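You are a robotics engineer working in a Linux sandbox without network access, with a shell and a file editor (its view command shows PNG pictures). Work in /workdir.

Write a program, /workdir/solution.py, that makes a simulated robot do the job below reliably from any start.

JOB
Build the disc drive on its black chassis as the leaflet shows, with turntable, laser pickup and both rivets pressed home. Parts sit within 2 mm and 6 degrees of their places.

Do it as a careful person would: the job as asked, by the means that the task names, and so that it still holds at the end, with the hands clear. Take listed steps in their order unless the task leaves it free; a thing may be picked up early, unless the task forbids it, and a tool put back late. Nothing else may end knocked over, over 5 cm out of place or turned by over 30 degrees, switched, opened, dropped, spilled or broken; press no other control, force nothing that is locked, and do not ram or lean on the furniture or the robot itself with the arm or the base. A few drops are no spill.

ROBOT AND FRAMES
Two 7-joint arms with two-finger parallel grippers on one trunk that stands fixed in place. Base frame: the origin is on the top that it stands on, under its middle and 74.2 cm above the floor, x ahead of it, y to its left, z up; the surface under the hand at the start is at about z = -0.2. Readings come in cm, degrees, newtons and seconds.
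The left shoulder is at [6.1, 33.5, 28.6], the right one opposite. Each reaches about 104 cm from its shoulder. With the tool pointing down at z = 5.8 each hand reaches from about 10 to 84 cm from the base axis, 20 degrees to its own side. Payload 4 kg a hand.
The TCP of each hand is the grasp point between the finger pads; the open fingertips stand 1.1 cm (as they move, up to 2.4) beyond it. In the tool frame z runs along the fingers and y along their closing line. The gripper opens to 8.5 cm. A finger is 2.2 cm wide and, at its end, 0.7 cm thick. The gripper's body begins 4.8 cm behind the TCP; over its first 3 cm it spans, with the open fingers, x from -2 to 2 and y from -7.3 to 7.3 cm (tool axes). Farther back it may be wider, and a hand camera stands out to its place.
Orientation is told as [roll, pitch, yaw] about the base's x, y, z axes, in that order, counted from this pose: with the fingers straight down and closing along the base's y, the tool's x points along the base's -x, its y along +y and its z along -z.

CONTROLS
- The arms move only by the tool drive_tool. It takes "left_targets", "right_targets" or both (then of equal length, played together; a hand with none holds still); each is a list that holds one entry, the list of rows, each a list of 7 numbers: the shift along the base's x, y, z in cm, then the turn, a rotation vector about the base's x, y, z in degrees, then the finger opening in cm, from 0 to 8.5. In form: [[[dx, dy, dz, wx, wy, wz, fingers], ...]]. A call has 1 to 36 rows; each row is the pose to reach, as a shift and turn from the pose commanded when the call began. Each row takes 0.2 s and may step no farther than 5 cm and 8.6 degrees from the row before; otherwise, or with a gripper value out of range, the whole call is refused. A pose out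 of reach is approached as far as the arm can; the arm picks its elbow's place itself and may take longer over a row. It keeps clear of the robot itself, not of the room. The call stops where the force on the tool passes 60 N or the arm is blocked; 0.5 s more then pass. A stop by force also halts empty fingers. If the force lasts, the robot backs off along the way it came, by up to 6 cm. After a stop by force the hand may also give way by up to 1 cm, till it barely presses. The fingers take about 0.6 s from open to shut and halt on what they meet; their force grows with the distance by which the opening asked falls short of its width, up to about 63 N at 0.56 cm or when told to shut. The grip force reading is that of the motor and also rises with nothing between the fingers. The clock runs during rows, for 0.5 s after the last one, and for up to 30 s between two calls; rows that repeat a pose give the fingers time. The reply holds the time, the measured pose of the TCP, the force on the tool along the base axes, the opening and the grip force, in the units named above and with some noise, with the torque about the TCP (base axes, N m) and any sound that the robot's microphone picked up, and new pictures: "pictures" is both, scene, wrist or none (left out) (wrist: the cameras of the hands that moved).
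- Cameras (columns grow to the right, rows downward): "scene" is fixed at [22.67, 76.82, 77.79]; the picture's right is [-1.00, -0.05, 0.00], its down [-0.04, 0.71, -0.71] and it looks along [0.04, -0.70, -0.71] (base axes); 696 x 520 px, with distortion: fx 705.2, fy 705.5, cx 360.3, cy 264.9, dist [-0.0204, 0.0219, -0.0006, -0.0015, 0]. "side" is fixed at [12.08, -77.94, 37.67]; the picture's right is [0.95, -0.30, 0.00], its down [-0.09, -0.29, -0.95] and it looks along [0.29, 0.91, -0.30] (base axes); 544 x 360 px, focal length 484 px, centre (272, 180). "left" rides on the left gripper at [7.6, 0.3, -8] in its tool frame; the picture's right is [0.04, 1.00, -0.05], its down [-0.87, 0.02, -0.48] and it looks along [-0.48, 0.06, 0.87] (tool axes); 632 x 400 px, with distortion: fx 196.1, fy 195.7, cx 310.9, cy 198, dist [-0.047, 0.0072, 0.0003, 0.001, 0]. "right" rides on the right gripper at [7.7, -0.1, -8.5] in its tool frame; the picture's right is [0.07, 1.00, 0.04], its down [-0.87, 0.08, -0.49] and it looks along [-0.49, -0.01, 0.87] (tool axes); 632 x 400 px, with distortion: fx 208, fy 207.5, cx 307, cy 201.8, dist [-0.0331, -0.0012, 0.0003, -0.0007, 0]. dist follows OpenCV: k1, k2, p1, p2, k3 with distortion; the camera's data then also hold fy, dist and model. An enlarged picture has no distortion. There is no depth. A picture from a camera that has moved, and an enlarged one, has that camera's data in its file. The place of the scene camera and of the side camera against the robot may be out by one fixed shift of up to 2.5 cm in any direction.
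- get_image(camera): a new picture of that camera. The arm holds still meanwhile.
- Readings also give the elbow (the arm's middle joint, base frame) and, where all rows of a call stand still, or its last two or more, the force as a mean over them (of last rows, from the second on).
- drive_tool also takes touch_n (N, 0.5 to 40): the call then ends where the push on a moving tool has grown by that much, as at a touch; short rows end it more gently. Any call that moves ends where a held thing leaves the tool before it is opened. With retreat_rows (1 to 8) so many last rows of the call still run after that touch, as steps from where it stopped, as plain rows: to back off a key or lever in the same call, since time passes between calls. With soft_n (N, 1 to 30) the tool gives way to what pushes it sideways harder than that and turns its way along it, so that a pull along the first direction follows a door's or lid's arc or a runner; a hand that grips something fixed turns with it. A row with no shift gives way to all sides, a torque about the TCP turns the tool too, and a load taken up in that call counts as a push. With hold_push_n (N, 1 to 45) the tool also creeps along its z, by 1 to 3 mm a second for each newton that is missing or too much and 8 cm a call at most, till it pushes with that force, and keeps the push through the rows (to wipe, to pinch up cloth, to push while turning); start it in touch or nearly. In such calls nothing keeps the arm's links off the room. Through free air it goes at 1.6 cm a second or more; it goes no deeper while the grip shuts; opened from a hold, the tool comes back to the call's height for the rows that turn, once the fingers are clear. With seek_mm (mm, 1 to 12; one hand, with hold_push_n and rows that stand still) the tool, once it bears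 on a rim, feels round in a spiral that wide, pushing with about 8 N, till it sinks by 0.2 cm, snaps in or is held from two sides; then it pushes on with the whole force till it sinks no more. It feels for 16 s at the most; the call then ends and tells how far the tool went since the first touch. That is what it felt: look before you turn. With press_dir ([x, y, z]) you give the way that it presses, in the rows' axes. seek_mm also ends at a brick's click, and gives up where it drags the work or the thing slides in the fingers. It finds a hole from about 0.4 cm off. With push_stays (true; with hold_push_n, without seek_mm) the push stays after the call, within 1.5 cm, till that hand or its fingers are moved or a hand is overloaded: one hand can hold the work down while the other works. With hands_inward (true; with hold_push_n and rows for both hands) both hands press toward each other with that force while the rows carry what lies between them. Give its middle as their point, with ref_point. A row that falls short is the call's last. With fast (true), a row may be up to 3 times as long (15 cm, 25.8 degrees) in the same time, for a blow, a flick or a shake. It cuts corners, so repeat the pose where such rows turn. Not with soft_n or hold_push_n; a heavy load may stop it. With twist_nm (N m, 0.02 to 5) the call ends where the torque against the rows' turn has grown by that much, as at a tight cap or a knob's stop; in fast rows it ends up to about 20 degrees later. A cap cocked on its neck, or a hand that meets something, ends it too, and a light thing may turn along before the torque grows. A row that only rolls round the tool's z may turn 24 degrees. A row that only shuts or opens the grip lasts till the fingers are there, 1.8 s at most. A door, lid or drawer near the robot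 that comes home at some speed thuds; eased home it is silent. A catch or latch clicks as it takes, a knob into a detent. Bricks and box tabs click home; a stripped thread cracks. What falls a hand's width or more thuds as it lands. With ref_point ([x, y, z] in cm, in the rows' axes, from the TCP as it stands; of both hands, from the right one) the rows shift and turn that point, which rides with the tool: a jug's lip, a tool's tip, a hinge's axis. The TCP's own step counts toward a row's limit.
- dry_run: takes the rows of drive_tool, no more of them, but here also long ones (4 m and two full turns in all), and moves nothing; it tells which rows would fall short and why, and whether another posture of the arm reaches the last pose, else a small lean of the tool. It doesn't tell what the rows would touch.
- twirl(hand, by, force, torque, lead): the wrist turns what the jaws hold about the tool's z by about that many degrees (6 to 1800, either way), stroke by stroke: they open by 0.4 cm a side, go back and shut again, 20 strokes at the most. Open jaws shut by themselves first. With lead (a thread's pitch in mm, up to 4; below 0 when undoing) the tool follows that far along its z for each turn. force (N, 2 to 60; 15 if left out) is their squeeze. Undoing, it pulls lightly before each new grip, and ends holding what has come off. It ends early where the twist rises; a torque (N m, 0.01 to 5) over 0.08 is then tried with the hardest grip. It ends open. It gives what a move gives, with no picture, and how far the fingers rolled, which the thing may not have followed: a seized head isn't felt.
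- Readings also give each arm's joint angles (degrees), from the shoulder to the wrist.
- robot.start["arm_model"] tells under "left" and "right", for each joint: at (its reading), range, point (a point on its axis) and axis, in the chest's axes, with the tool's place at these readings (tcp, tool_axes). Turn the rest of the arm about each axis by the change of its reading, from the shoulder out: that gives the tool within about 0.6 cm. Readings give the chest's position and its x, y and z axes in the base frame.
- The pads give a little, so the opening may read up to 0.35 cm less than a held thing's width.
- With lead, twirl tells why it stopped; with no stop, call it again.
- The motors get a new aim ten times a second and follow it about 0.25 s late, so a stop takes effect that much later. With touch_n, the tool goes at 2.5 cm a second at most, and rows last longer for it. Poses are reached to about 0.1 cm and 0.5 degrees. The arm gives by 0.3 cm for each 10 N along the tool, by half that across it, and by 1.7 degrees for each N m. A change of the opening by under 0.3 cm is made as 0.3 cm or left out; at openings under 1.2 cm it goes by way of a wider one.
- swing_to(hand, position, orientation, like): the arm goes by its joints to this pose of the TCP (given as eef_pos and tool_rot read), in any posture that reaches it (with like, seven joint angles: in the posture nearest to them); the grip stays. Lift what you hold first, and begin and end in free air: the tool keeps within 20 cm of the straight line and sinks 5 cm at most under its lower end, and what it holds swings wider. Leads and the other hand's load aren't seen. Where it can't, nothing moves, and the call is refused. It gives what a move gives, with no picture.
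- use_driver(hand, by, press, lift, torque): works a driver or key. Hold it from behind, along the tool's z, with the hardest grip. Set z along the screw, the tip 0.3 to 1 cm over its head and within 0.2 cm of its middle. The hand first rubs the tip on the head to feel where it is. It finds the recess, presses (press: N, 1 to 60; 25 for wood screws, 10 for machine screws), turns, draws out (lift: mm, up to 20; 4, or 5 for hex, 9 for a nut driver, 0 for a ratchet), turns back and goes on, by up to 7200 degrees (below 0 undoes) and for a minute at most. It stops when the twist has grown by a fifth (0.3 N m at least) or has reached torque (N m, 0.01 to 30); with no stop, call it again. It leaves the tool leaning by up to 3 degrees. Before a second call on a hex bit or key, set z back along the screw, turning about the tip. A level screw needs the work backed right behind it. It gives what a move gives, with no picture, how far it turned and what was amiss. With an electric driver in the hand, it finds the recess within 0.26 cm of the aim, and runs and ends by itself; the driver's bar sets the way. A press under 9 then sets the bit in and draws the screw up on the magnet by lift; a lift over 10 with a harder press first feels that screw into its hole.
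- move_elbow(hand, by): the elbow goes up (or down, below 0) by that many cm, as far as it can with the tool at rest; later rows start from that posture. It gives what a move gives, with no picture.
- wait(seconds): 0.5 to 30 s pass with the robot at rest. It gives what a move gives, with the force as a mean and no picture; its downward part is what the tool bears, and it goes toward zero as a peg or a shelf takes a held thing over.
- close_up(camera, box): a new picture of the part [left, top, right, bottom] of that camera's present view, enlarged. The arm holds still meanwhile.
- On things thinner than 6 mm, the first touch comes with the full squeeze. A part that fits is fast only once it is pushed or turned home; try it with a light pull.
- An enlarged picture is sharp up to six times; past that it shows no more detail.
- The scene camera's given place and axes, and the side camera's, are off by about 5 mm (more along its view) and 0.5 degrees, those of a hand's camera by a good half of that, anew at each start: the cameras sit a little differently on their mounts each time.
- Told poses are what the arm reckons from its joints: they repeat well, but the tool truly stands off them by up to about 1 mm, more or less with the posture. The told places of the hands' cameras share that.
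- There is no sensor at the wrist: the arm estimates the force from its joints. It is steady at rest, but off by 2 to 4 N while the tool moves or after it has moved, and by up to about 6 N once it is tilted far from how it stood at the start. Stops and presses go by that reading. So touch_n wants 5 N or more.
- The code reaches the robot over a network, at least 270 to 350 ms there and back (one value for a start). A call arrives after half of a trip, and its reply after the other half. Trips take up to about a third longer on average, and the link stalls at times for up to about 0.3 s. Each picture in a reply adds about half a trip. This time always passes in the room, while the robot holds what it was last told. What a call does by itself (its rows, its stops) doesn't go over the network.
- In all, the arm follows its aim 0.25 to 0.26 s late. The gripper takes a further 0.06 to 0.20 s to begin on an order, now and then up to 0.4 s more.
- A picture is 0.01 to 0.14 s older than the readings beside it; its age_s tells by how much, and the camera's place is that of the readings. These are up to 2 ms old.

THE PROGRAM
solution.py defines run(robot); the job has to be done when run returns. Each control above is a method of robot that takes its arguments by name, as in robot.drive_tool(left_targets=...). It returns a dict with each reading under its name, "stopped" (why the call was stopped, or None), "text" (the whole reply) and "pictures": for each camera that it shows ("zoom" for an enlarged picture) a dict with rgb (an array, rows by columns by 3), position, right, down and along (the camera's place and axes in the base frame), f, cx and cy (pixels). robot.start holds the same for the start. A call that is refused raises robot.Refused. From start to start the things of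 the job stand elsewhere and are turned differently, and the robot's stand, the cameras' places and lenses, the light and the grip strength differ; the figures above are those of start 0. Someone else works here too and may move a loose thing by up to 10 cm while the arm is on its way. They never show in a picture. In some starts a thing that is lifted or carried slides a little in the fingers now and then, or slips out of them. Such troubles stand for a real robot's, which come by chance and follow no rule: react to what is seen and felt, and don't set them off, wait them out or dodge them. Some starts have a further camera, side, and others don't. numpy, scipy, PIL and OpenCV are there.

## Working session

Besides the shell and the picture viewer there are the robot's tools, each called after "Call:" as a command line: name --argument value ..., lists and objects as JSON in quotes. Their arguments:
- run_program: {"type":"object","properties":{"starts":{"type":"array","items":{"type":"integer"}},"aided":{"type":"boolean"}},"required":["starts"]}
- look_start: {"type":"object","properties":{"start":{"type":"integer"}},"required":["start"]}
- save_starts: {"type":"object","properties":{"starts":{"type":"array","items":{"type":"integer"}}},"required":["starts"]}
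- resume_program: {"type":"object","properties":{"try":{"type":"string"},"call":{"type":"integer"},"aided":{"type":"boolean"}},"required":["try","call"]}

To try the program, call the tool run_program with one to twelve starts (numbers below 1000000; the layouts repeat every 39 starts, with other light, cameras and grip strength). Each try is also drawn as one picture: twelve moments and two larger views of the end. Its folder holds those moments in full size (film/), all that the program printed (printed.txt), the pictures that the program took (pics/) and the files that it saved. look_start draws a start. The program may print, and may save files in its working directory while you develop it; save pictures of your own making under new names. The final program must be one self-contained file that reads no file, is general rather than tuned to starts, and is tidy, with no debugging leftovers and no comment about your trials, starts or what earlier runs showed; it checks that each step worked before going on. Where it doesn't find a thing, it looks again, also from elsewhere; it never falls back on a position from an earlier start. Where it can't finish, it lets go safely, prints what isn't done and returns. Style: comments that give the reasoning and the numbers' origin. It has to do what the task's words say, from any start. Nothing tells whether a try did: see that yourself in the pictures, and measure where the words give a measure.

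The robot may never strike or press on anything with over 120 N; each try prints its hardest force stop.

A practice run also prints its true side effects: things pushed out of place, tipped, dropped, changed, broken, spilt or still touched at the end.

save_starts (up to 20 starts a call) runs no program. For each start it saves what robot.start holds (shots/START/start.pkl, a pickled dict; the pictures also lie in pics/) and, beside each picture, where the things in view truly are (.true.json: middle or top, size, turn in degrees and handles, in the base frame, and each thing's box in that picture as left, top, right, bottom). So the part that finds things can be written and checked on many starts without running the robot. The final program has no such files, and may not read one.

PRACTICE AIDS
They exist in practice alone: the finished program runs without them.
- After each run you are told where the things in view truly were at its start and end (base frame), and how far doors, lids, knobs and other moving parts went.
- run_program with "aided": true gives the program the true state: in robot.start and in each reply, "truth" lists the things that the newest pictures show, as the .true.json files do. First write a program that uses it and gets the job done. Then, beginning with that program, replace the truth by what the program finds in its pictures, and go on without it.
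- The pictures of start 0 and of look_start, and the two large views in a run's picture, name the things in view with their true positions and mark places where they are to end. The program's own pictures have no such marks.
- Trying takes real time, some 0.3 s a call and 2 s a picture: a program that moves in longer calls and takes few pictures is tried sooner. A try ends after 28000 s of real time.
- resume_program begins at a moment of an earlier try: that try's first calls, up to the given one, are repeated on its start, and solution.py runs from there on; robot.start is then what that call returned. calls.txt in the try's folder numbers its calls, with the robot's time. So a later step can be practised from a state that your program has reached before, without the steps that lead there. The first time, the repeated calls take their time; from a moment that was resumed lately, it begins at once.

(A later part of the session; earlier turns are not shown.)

View /workdir/view/ends_050_film.png

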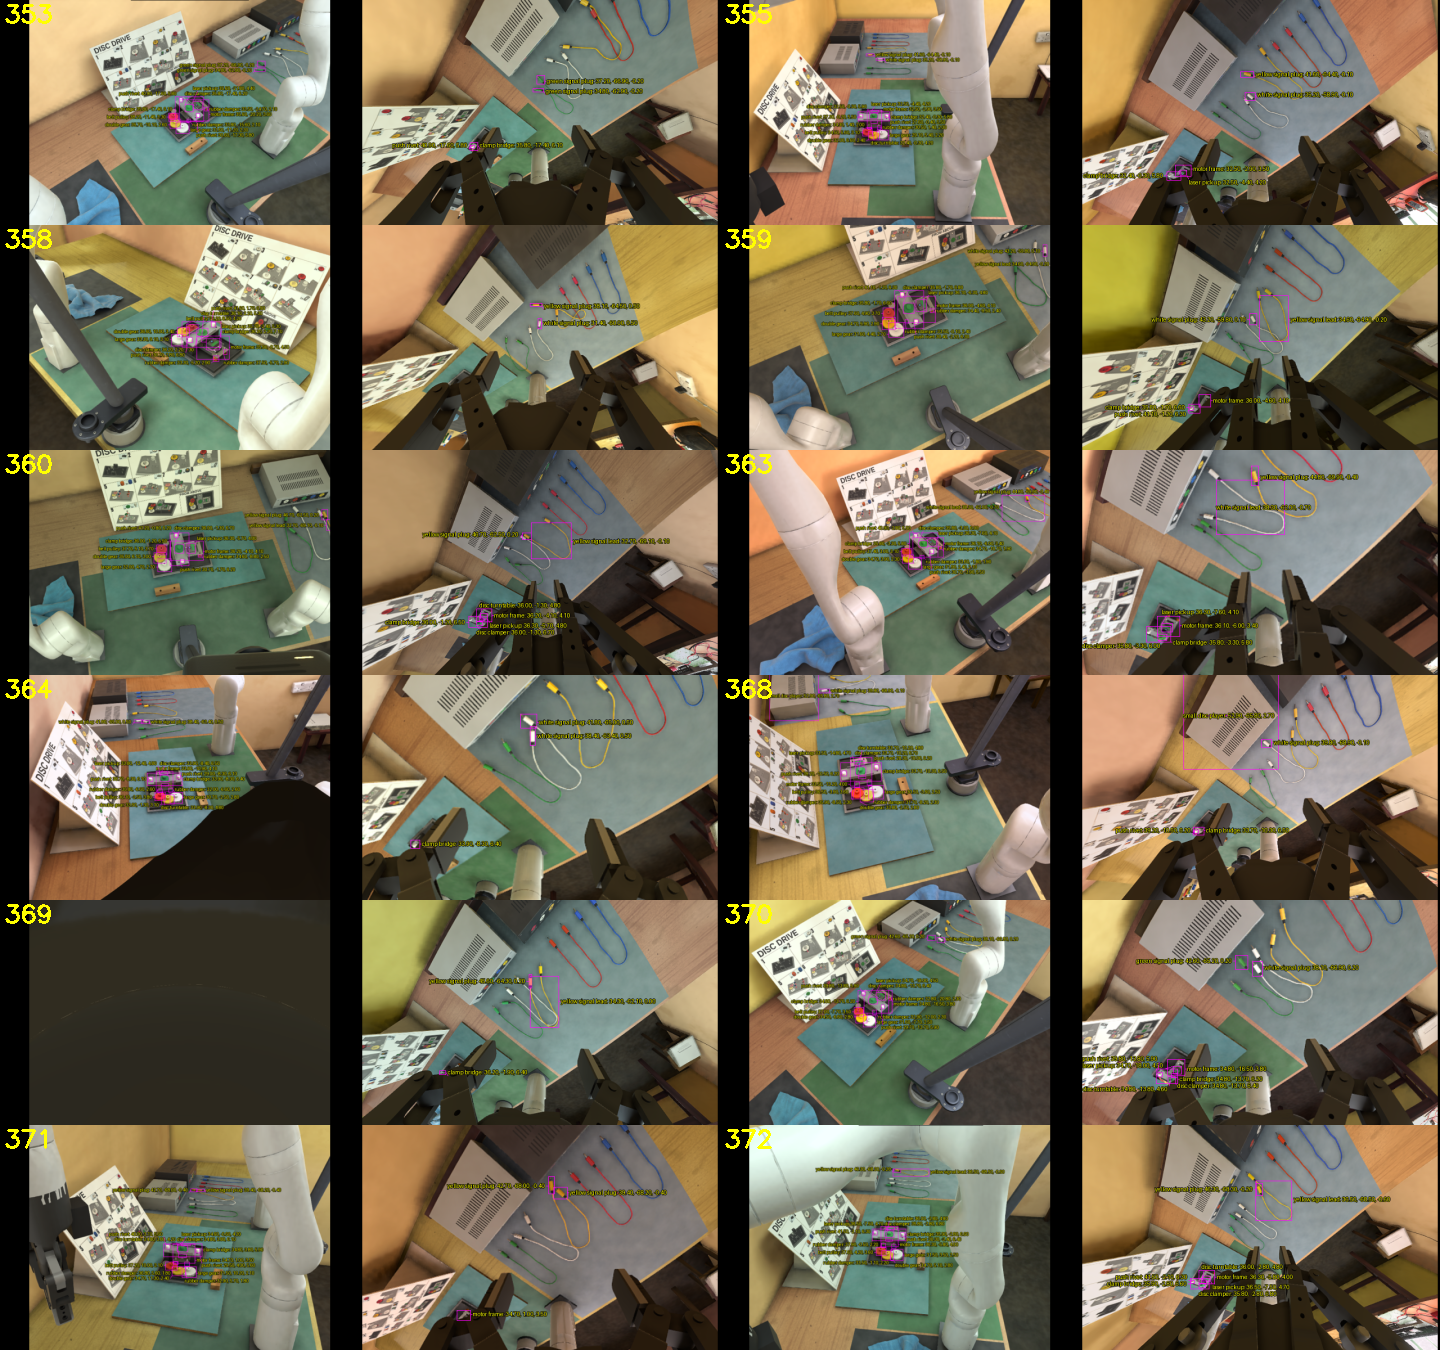

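```bash
cd /workdir && ls -d */050* 050* 2>/dev/null; for d in $(ls -d */050_start* */049_start* 2>/dev/null); do echo "== $d"; cat $d/printed.txt | head -30; done
```

```text
runs/050_start353
runs/050_start355
runs/050_start358
runs/050_start359
runs/050_start360
runs/050_start363
runs/050_start364
runs/050_start368
runs/050_start369
runs/050_start370
runs/050_start371
runs/050_start372
== runs/049_start337
The drive is built.
== runs/049_start338
The drive is built.
== runs/049_start340
Trying again: the rear rivet didn't stay in its seat.
Trying again: the front rivet didn't stay in its seat.
Trying again: the front rivet doesn't show between the fingers.
The drive is built.
== runs/049_start341
Trying again: the belt pulley isn't where it was.
The drive is built.
== runs/049_start342
The drive is built.
== runs/049_start343
Trying again: the double gear isn't where it was.
The drive is built.
== runs/049_start344
The drive is built.
== runs/049_start345
The drive is built.
== runs/049_start348
The drive is built.
== runs/049_start350
The drive is built.
== runs/049_start351
The drive is built.
== runs/049_start352
Trying again: the rear orange damper isn't where it was.
The drive is built.
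== runs/050_start353
Trying again: the double gear isn't where it was.
The drive is built.
== runs/050_start355
Trying again: the double gear isn't where it was.
Trying again: the right hand found no way to its goal.
The drive is built.
== runs/050_start358
Trying again: the rear orange damper isn't where it was.
The drive is built.
== runs/050_start359
The drive is built.
== runs/050_start360
Trying again: the large gear isn't where it was.
The drive is built.
== runs/050_start363
Trying again: the disc clamper isn't where it was.
The drive is built.
== runs/050_start364
Trying again: the front rivet didn't stay in its seat.
Trying again: the front rivet isn't where it was.
The drive is built.
== runs/050_start368
The drive is built.
== runs/050_start369
Trying again: the front blue damper isn't where it was.
The drive is built.
== runs/050_start370
Trying again: the rear orange damper isn't where it was.
Trying again: the motor frame didn't come up with the fingers.
Trying again: the left hand stopped on its way: stopped in row 6 (left hand): the held thing left the tool; the commanded pose is now the measured one.
The drive is built.
== runs/050_start371
The drive is built.
== runs/050_start372
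The drive is built.
```

```bash
cd /workdir && cat dev/rawpics.py; ls runs/050_start370; ls runs/050_start370/pics | grep png | tr '\n' ' '; echo; grep -n -i -E "left the tool|thud" runs/050_start370/calls.txt | cut -c1-300; head -5 runs/050_start370/calls.txt | cut -c1-300; echo; ls runs/050_start364/pics | grep png | tr '\n' ' '
```

```text
import sys,glob,cv2,numpy as np
d,cols,w,a,b=sys.argv[1],int(sys.argv[2]),int(sys.argv[3]),int(sys.argv[4]),int(sys.argv[5])
fs=sorted(glob.glob('runs/%s/pics/*.png'%d),key=lambda f:int(f.split('/')[-1].split('_')[0]))
ims=[]
for f in fs:
    n=int(f.split('/')[-1].split('_')[0])
    if a<=n<=b:
        im=cv2.resize(cv2.imread(f),(w,w*400//632),interpolation=cv2.INTER_AREA); cv2.putText(im,str(n),(4,22),0,0.7,(0,255,255),2); ims.append(im)
print(len(fs),len(ims))
while len(ims)%cols: ims.append(ims[0]*0)
cv2.imwrite('view/m.png',np.vstack([np.hstack(ims[i:i+cols]) for i in range(0,len(ims),cols)]))
calls.txt
film
film.png
pics
printed.txt
solution.py
000_left.png 000_right.png 000_scene.png 000_side.png 005_zoom.png 011_zoom.png 019_zoom.png 023_zoom.png 026_zoom.png 031_zoom.png 033_zoom.png 040_zoom.png 042_zoom.png 046_zoom.png 052_zoom.png 054_zoom.png 058_zoom.png 061_zoom.png 064_zoom.png 067_zoom.png 068_zoom.png 071_zoom.png 072_zoom.png 075_zoom.png 077_zoom.png 080_zoom.png 084_zoom.png 087_zoom.png 088_zoom.png 094_zoom.png 097_zoom.png 099_zoom.png 102_zoom.png 106_zoom.png 109_zoom.png 110_zoom.png 117_zoom.png 120_zoom.png 122_zoom.png 125_zoom.png 129_zoom.png 132_zoom.png 133_zoom.png 139_zoom.png 141_zoom.png 143_zoom.png 147_zoom.png 150_zoom.png 153_zoom.png 154_zoom.png 158_zoom.png 164_zoom.png 168_zoom.png 170_zoom.png 173_zoom.png 179_zoom.png 182_zoom.png 183_zoom.png 187_zoom.png 191_zoom.png 193_zoom.png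 195_zoom.png 199_zoom.png 202_zoom.png 204_zoom.png 206_zoom.png 207_zoom.png 210_zoom.png 212_zoom.png 215_zoom.png 218_zoom.png 221_zoom.png 222_zoom.png 227_zoom.png 231_zoom.png 234_zoom.png 236_zoom.png 239_zoom.png 244_zoom.png 248_zoom.png 249_zoom.png 252_zoom.png 256_zoom.png 262_zoom.png 264_zoom.png 270_zoom.png 273_zoom.png 277_zoom.png 279_zoom.png 282_zoom.png 284_zoom.png 287_zoom.png 290_zoom.png 294_zoom.png 295_zoom.png 301_zoom.png 303_zoom.png 306_zoom.png 309_zoom.png 312_zoom.png 317_zoom.png 318_zoom.png 326_zoom.png 329_zoom.png 336_zoom.png 338_zoom.png 340_zoom.png 344_zoom.png 348_zoom.png 351_zoom.png 352_zoom.png 359_zoom.png 363_zoom.png 372_zoom.png 374_zoom.png 376_zoom.png 379_zoom.png 382_zoom.png 386_zoom.png 387_zoom.png 394_zoom.png 396_zoom.png 398_zoom.png 405_zoom.png 408_zoom.png 415_zoom.png 416_zoom.png 417_zoom.png 420_zoom.png 423_zoom.png 426_zoom.png 432_zoom.png 440_zoom.png 442_zoom.png 444_zoom.png 449_zoom.png 453_zoom.png 459_zoom.png 461_zoom.png 463_zoom.png 465_zoom.png 468_zoom.png 471_zoom.png 482_zoom.png 484_zoom.png 487_zoom.png 490_zoom.png 494_zoom.png 495_zoom.png 496_zoom.png 500_zoom.png 504_zoom.png 507_zoom.png 512_zoom.png 519_zoom.png 521_zoom.png 525_zoom.png 528_zoom.png 532_zoom.png 535_zoom.png 536_zoom.png 541_zoom.png 
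1 1.3 s drive_tool
2 4.0 s drive_tool
3 5.6 s drive_tool
4 6.0 s close_up
5 7.5 s drive_tool

000_left.png 000_right.png 000_scene.png 000_side.png 005_zoom.png 011_zoom.png 017_zoom.png 022_zoom.png 024_zoom.png 028_zoom.png 030_zoom.png 037_zoom.png 039_zoom.png 044_zoom.png 048_zoom.png 051_zoom.png 053_zoom.png 056_zoom.png 059_zoom.png 062_zoom.png 065_zoom.png 068_zoom.png 070_zoom.png 073_zoom.png 076_zoom.png 086_zoom.png 089_zoom.png 093_zoom.png 094_zoom.png 099_zoom.png 102_zoom.png 104_zoom.png 107_zoom.png 111_zoom.png 114_zoom.png 115_zoom.png 121_zoom.png 124_zoom.png 126_zoom.png 129_zoom.png 132_zoom.png 136_zoom.png 137_zoom.png 142_zoom.png 145_zoom.png 147_zoom.png 150_zoom.png 153_zoom.png 158_zoom.png 159_zoom.png 164_zoom.png 168_zoom.png 170_zoom.png 176_zoom.png 179_zoom.png 183_zoom.png 187_zoom.png 188_zoom.png 192_zoom.png 196_zoom.png 199_zoom.png 201_zoom.png 205_zoom.png 208_zoom.png 211_zoom.png 212_zoom.png 216_zoom.png 220_zoom.png 222_zoom.png 224_zoom.png 230_zoom.png 233_zoom.png 236_zoom.png 237_zoom.png 243_zoom.png 247_zoom.png 249_zoom.png 252_zoom.png 256_zoom.png 259_zoom.png 262_zoom.png 263_zoom.png 270_zoom.png 272_zoom.png 274_zoom.png 278_zoom.png 281_zoom.png 285_zoom.png 286_zoom.png 295_zoom.png 298_zoom.png 304_zoom.png 309_zoom.png 311_zoom.png 317_zoom.png 321_zoom.png 329_zoom.png 332_zoom.png 335_zoom.png 338_zoom.png 348_zoom.png 349_zoom.png 354_zoom.png 358_zoom.png 365_zoom.png 367_zoom.png 370_zoom.png 373_zoom.png 376_zoom.png 381_zoom.png 382_zoom.png 387_zoom.png 389_zoom.png 391_zoom.png 399_zoom.png 402_zoom.png 409_zoom.png 410_zoom.png 412_zoom.png 415_zoom.png 419_zoom.png 422_zoom.png 426_zoom.png 435_zoom.png 437_zoom.png 439_zoom.png 447_zoom.png 451_zoom.png 459_zoom.png 460_zoom.png 461_zoom.png 465_zoom.png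 467_zoom.png 468_zoom.png 469_zoom.png 472_zoom.png 479_zoom.png 484_zoom.png 488_zoom.png 490_zoom.png 493_zoom.png 495_zoom.png 496_zoom.png 498_zoom.png 500_zoom.png 504_zoom.png 507_zoom.png 509_zoom.png 511_zoom.png 513_zoom.png 516_zoom.png 518_zoom.png 519_zoom.png 522_zoom.png 527_zoom.png 529_zoom.png 530_zoom.png 531_zoom.png 532_zoom.png 536_zoom.png 538_zoom.png 539_zoom.png 541_zoom.png 542_zoom.png 544_zoom.png 546_zoom.png 547_zoom.png 550_zoom.png 552_zoom.png 555_zoom.png 562_zoom.png 564_zoom.png 567_zoom.png 570_zoom.png 573_zoom.png 576_zoom.png 577_zoom.png 582_zoom.png 
```

```bash
cd /workdir && python3 dev/rawpics.py 050_start370 7 240 252 541 && cp view/m.png view/m370.png && python3 dev/rawpics.py 050_start364 7 240 435 582 && cp view/m.png view/m364.png; cmp runs/050_start370/solution.py solution.py && echo identical
```

```text
162 81
178 55
identical
```

View /workdir/view/m370.png

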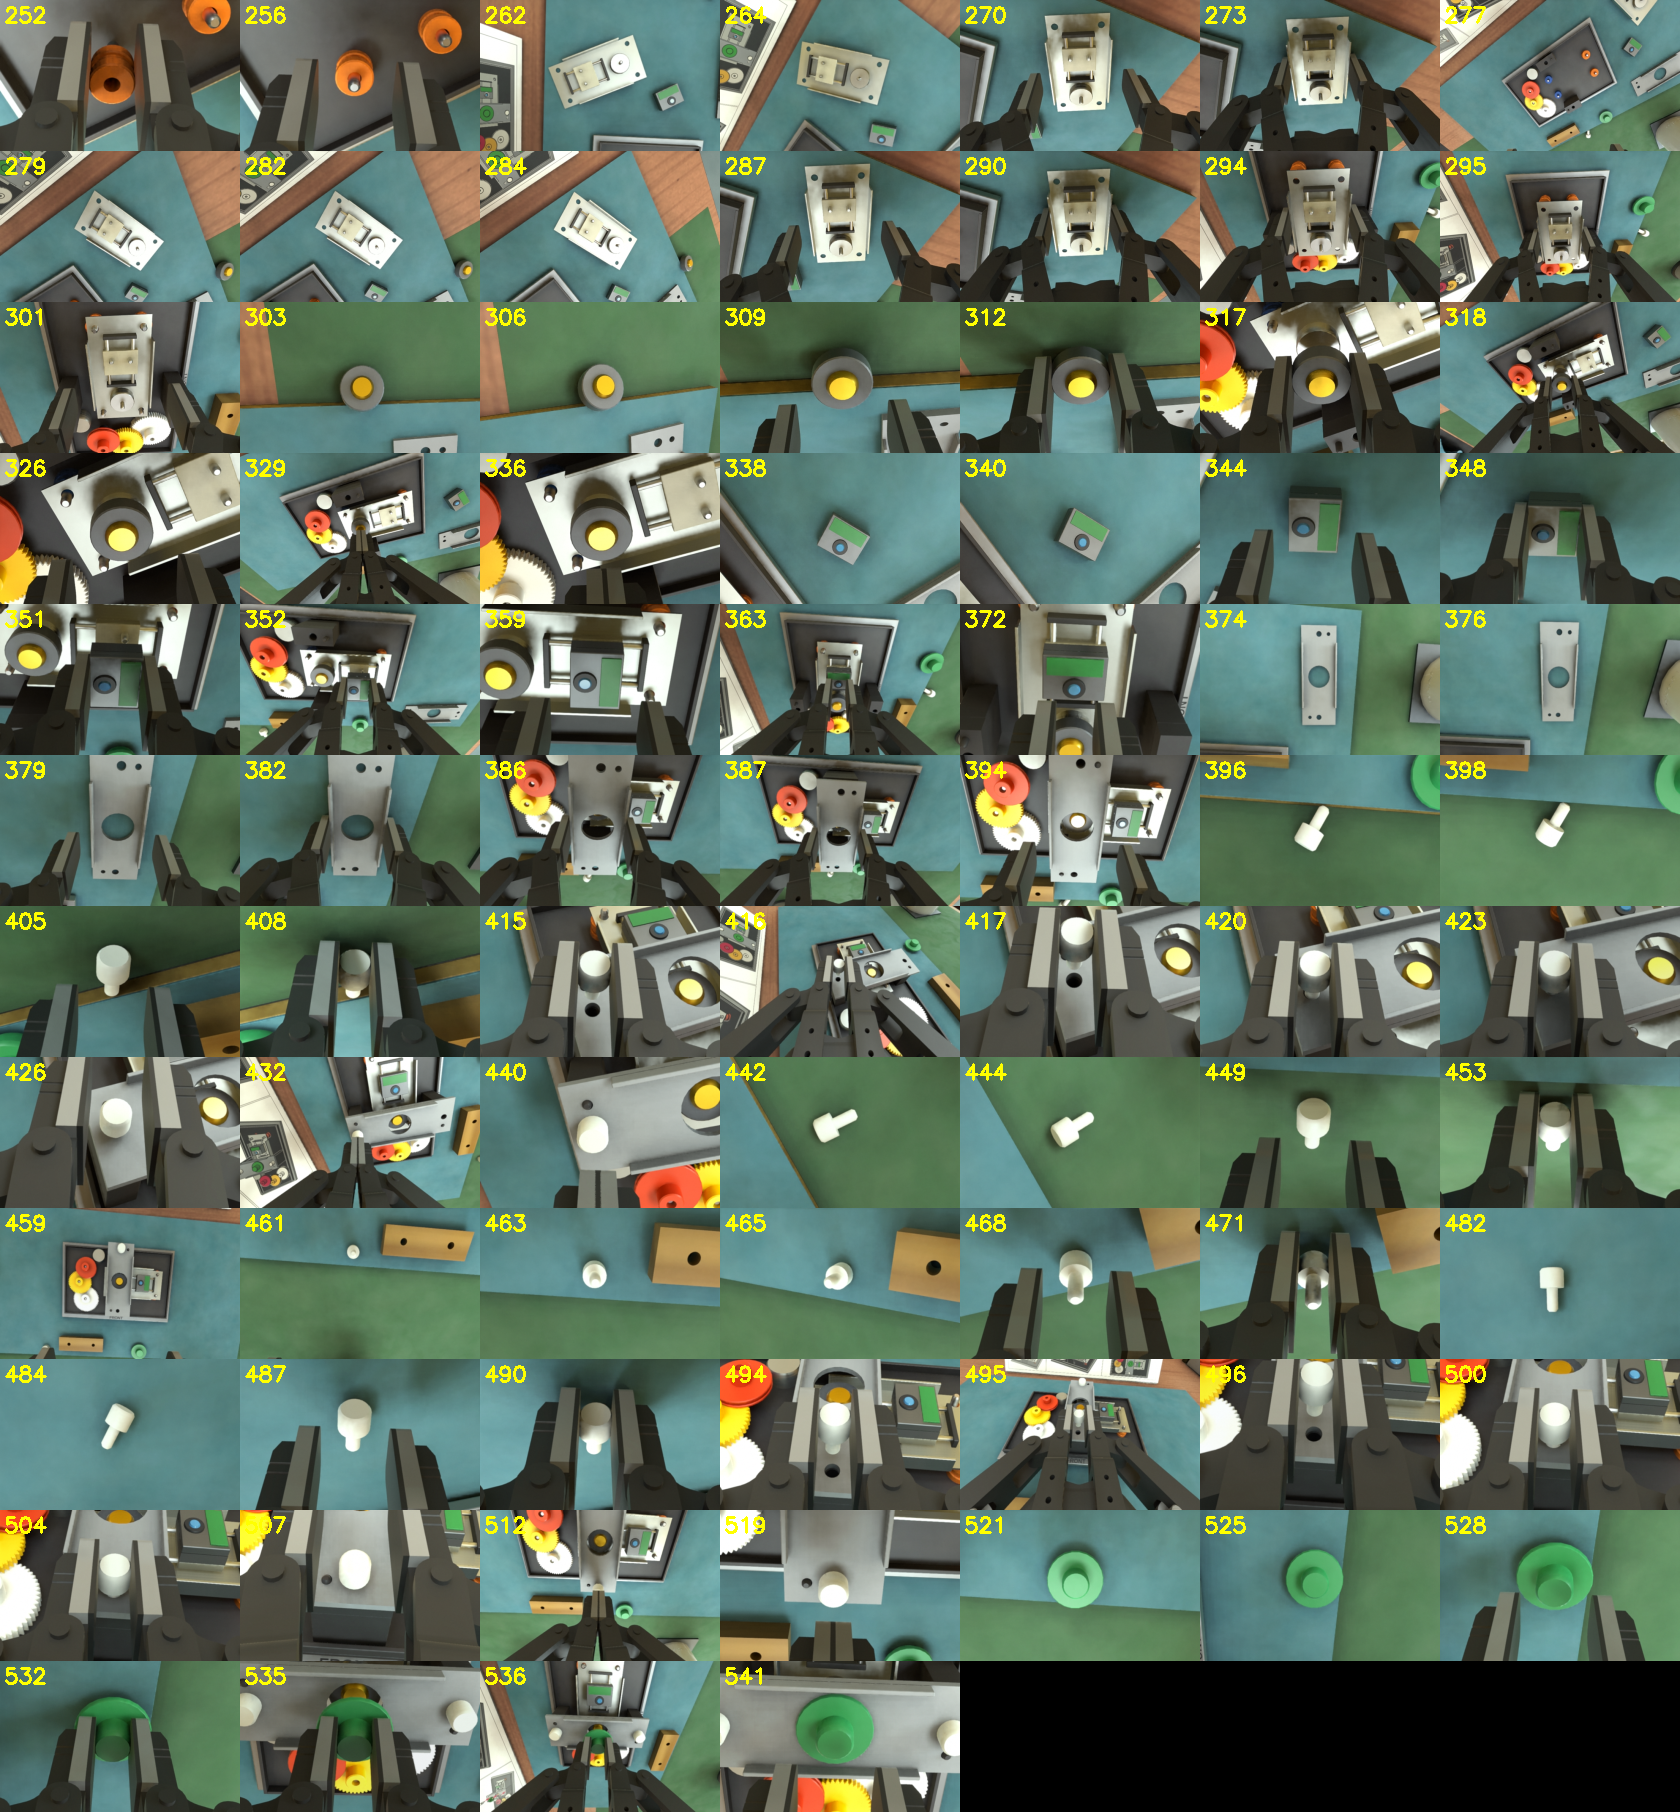

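View /workdir/view/m364.png

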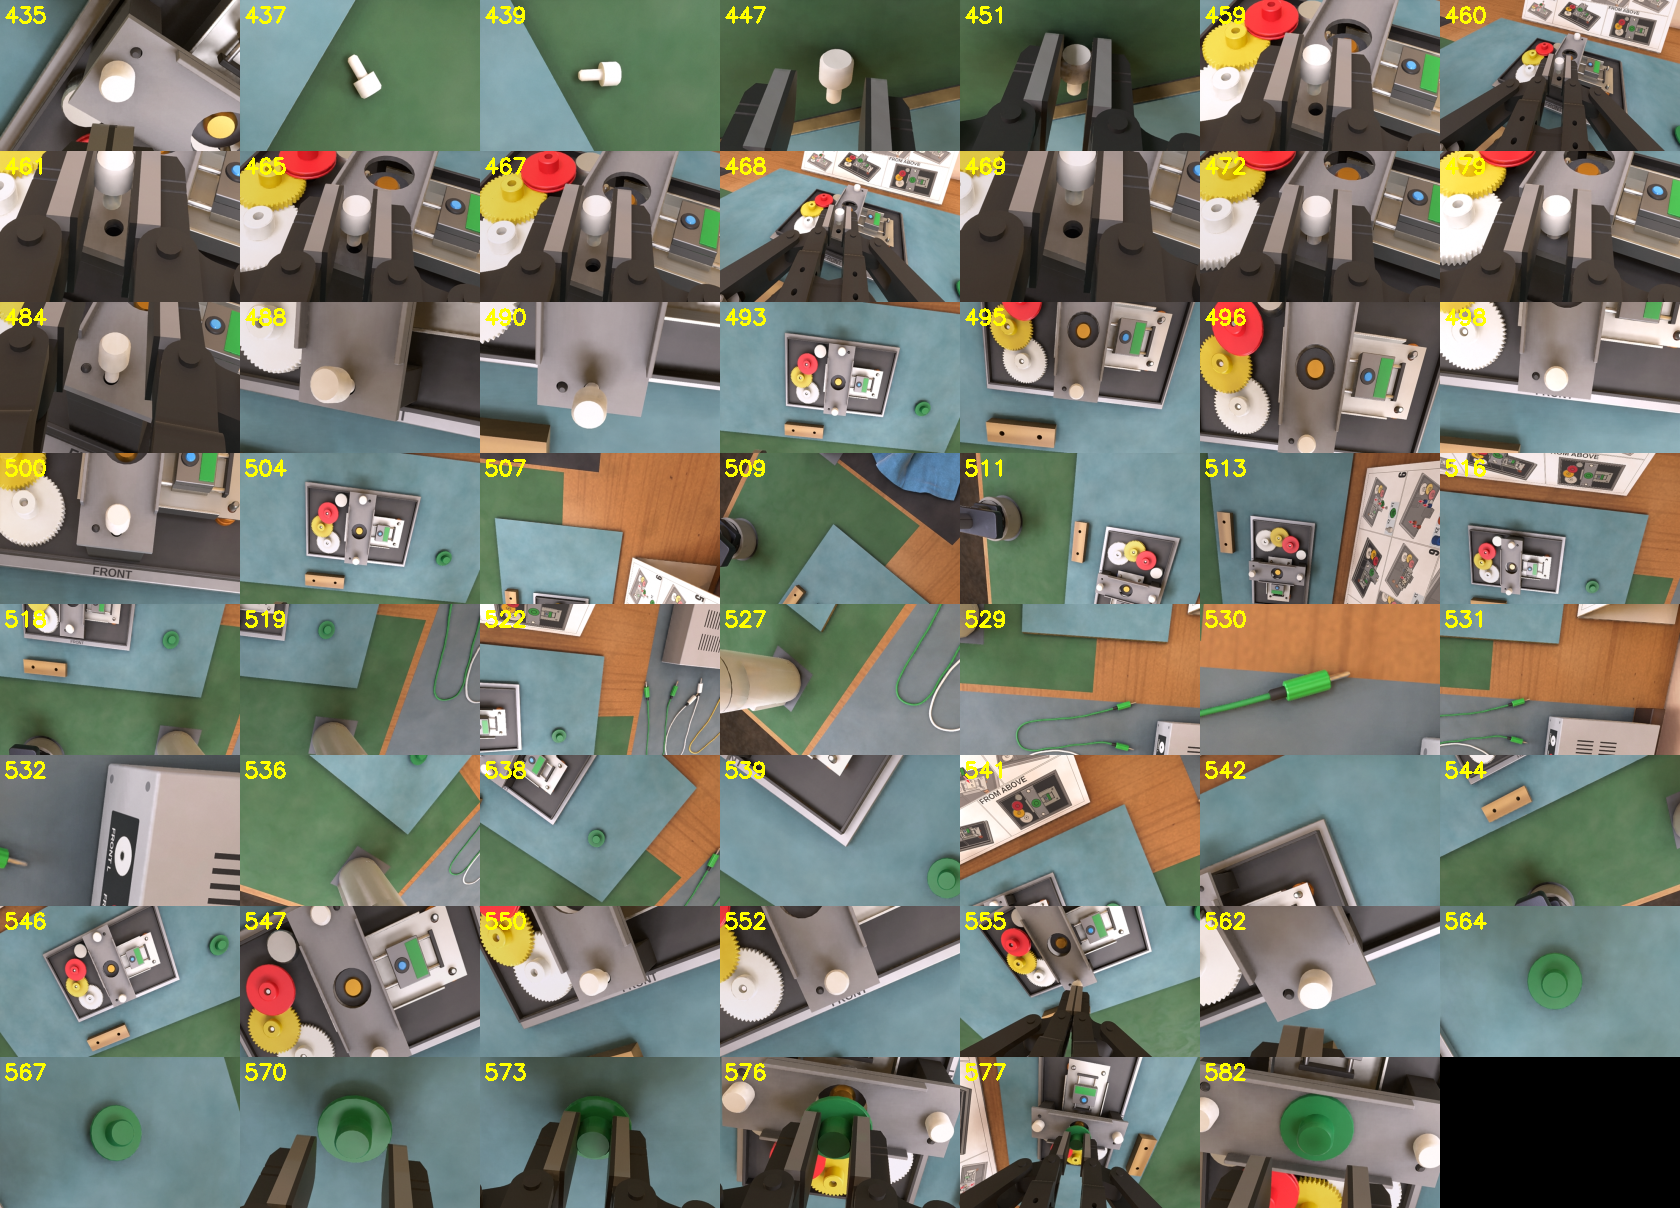

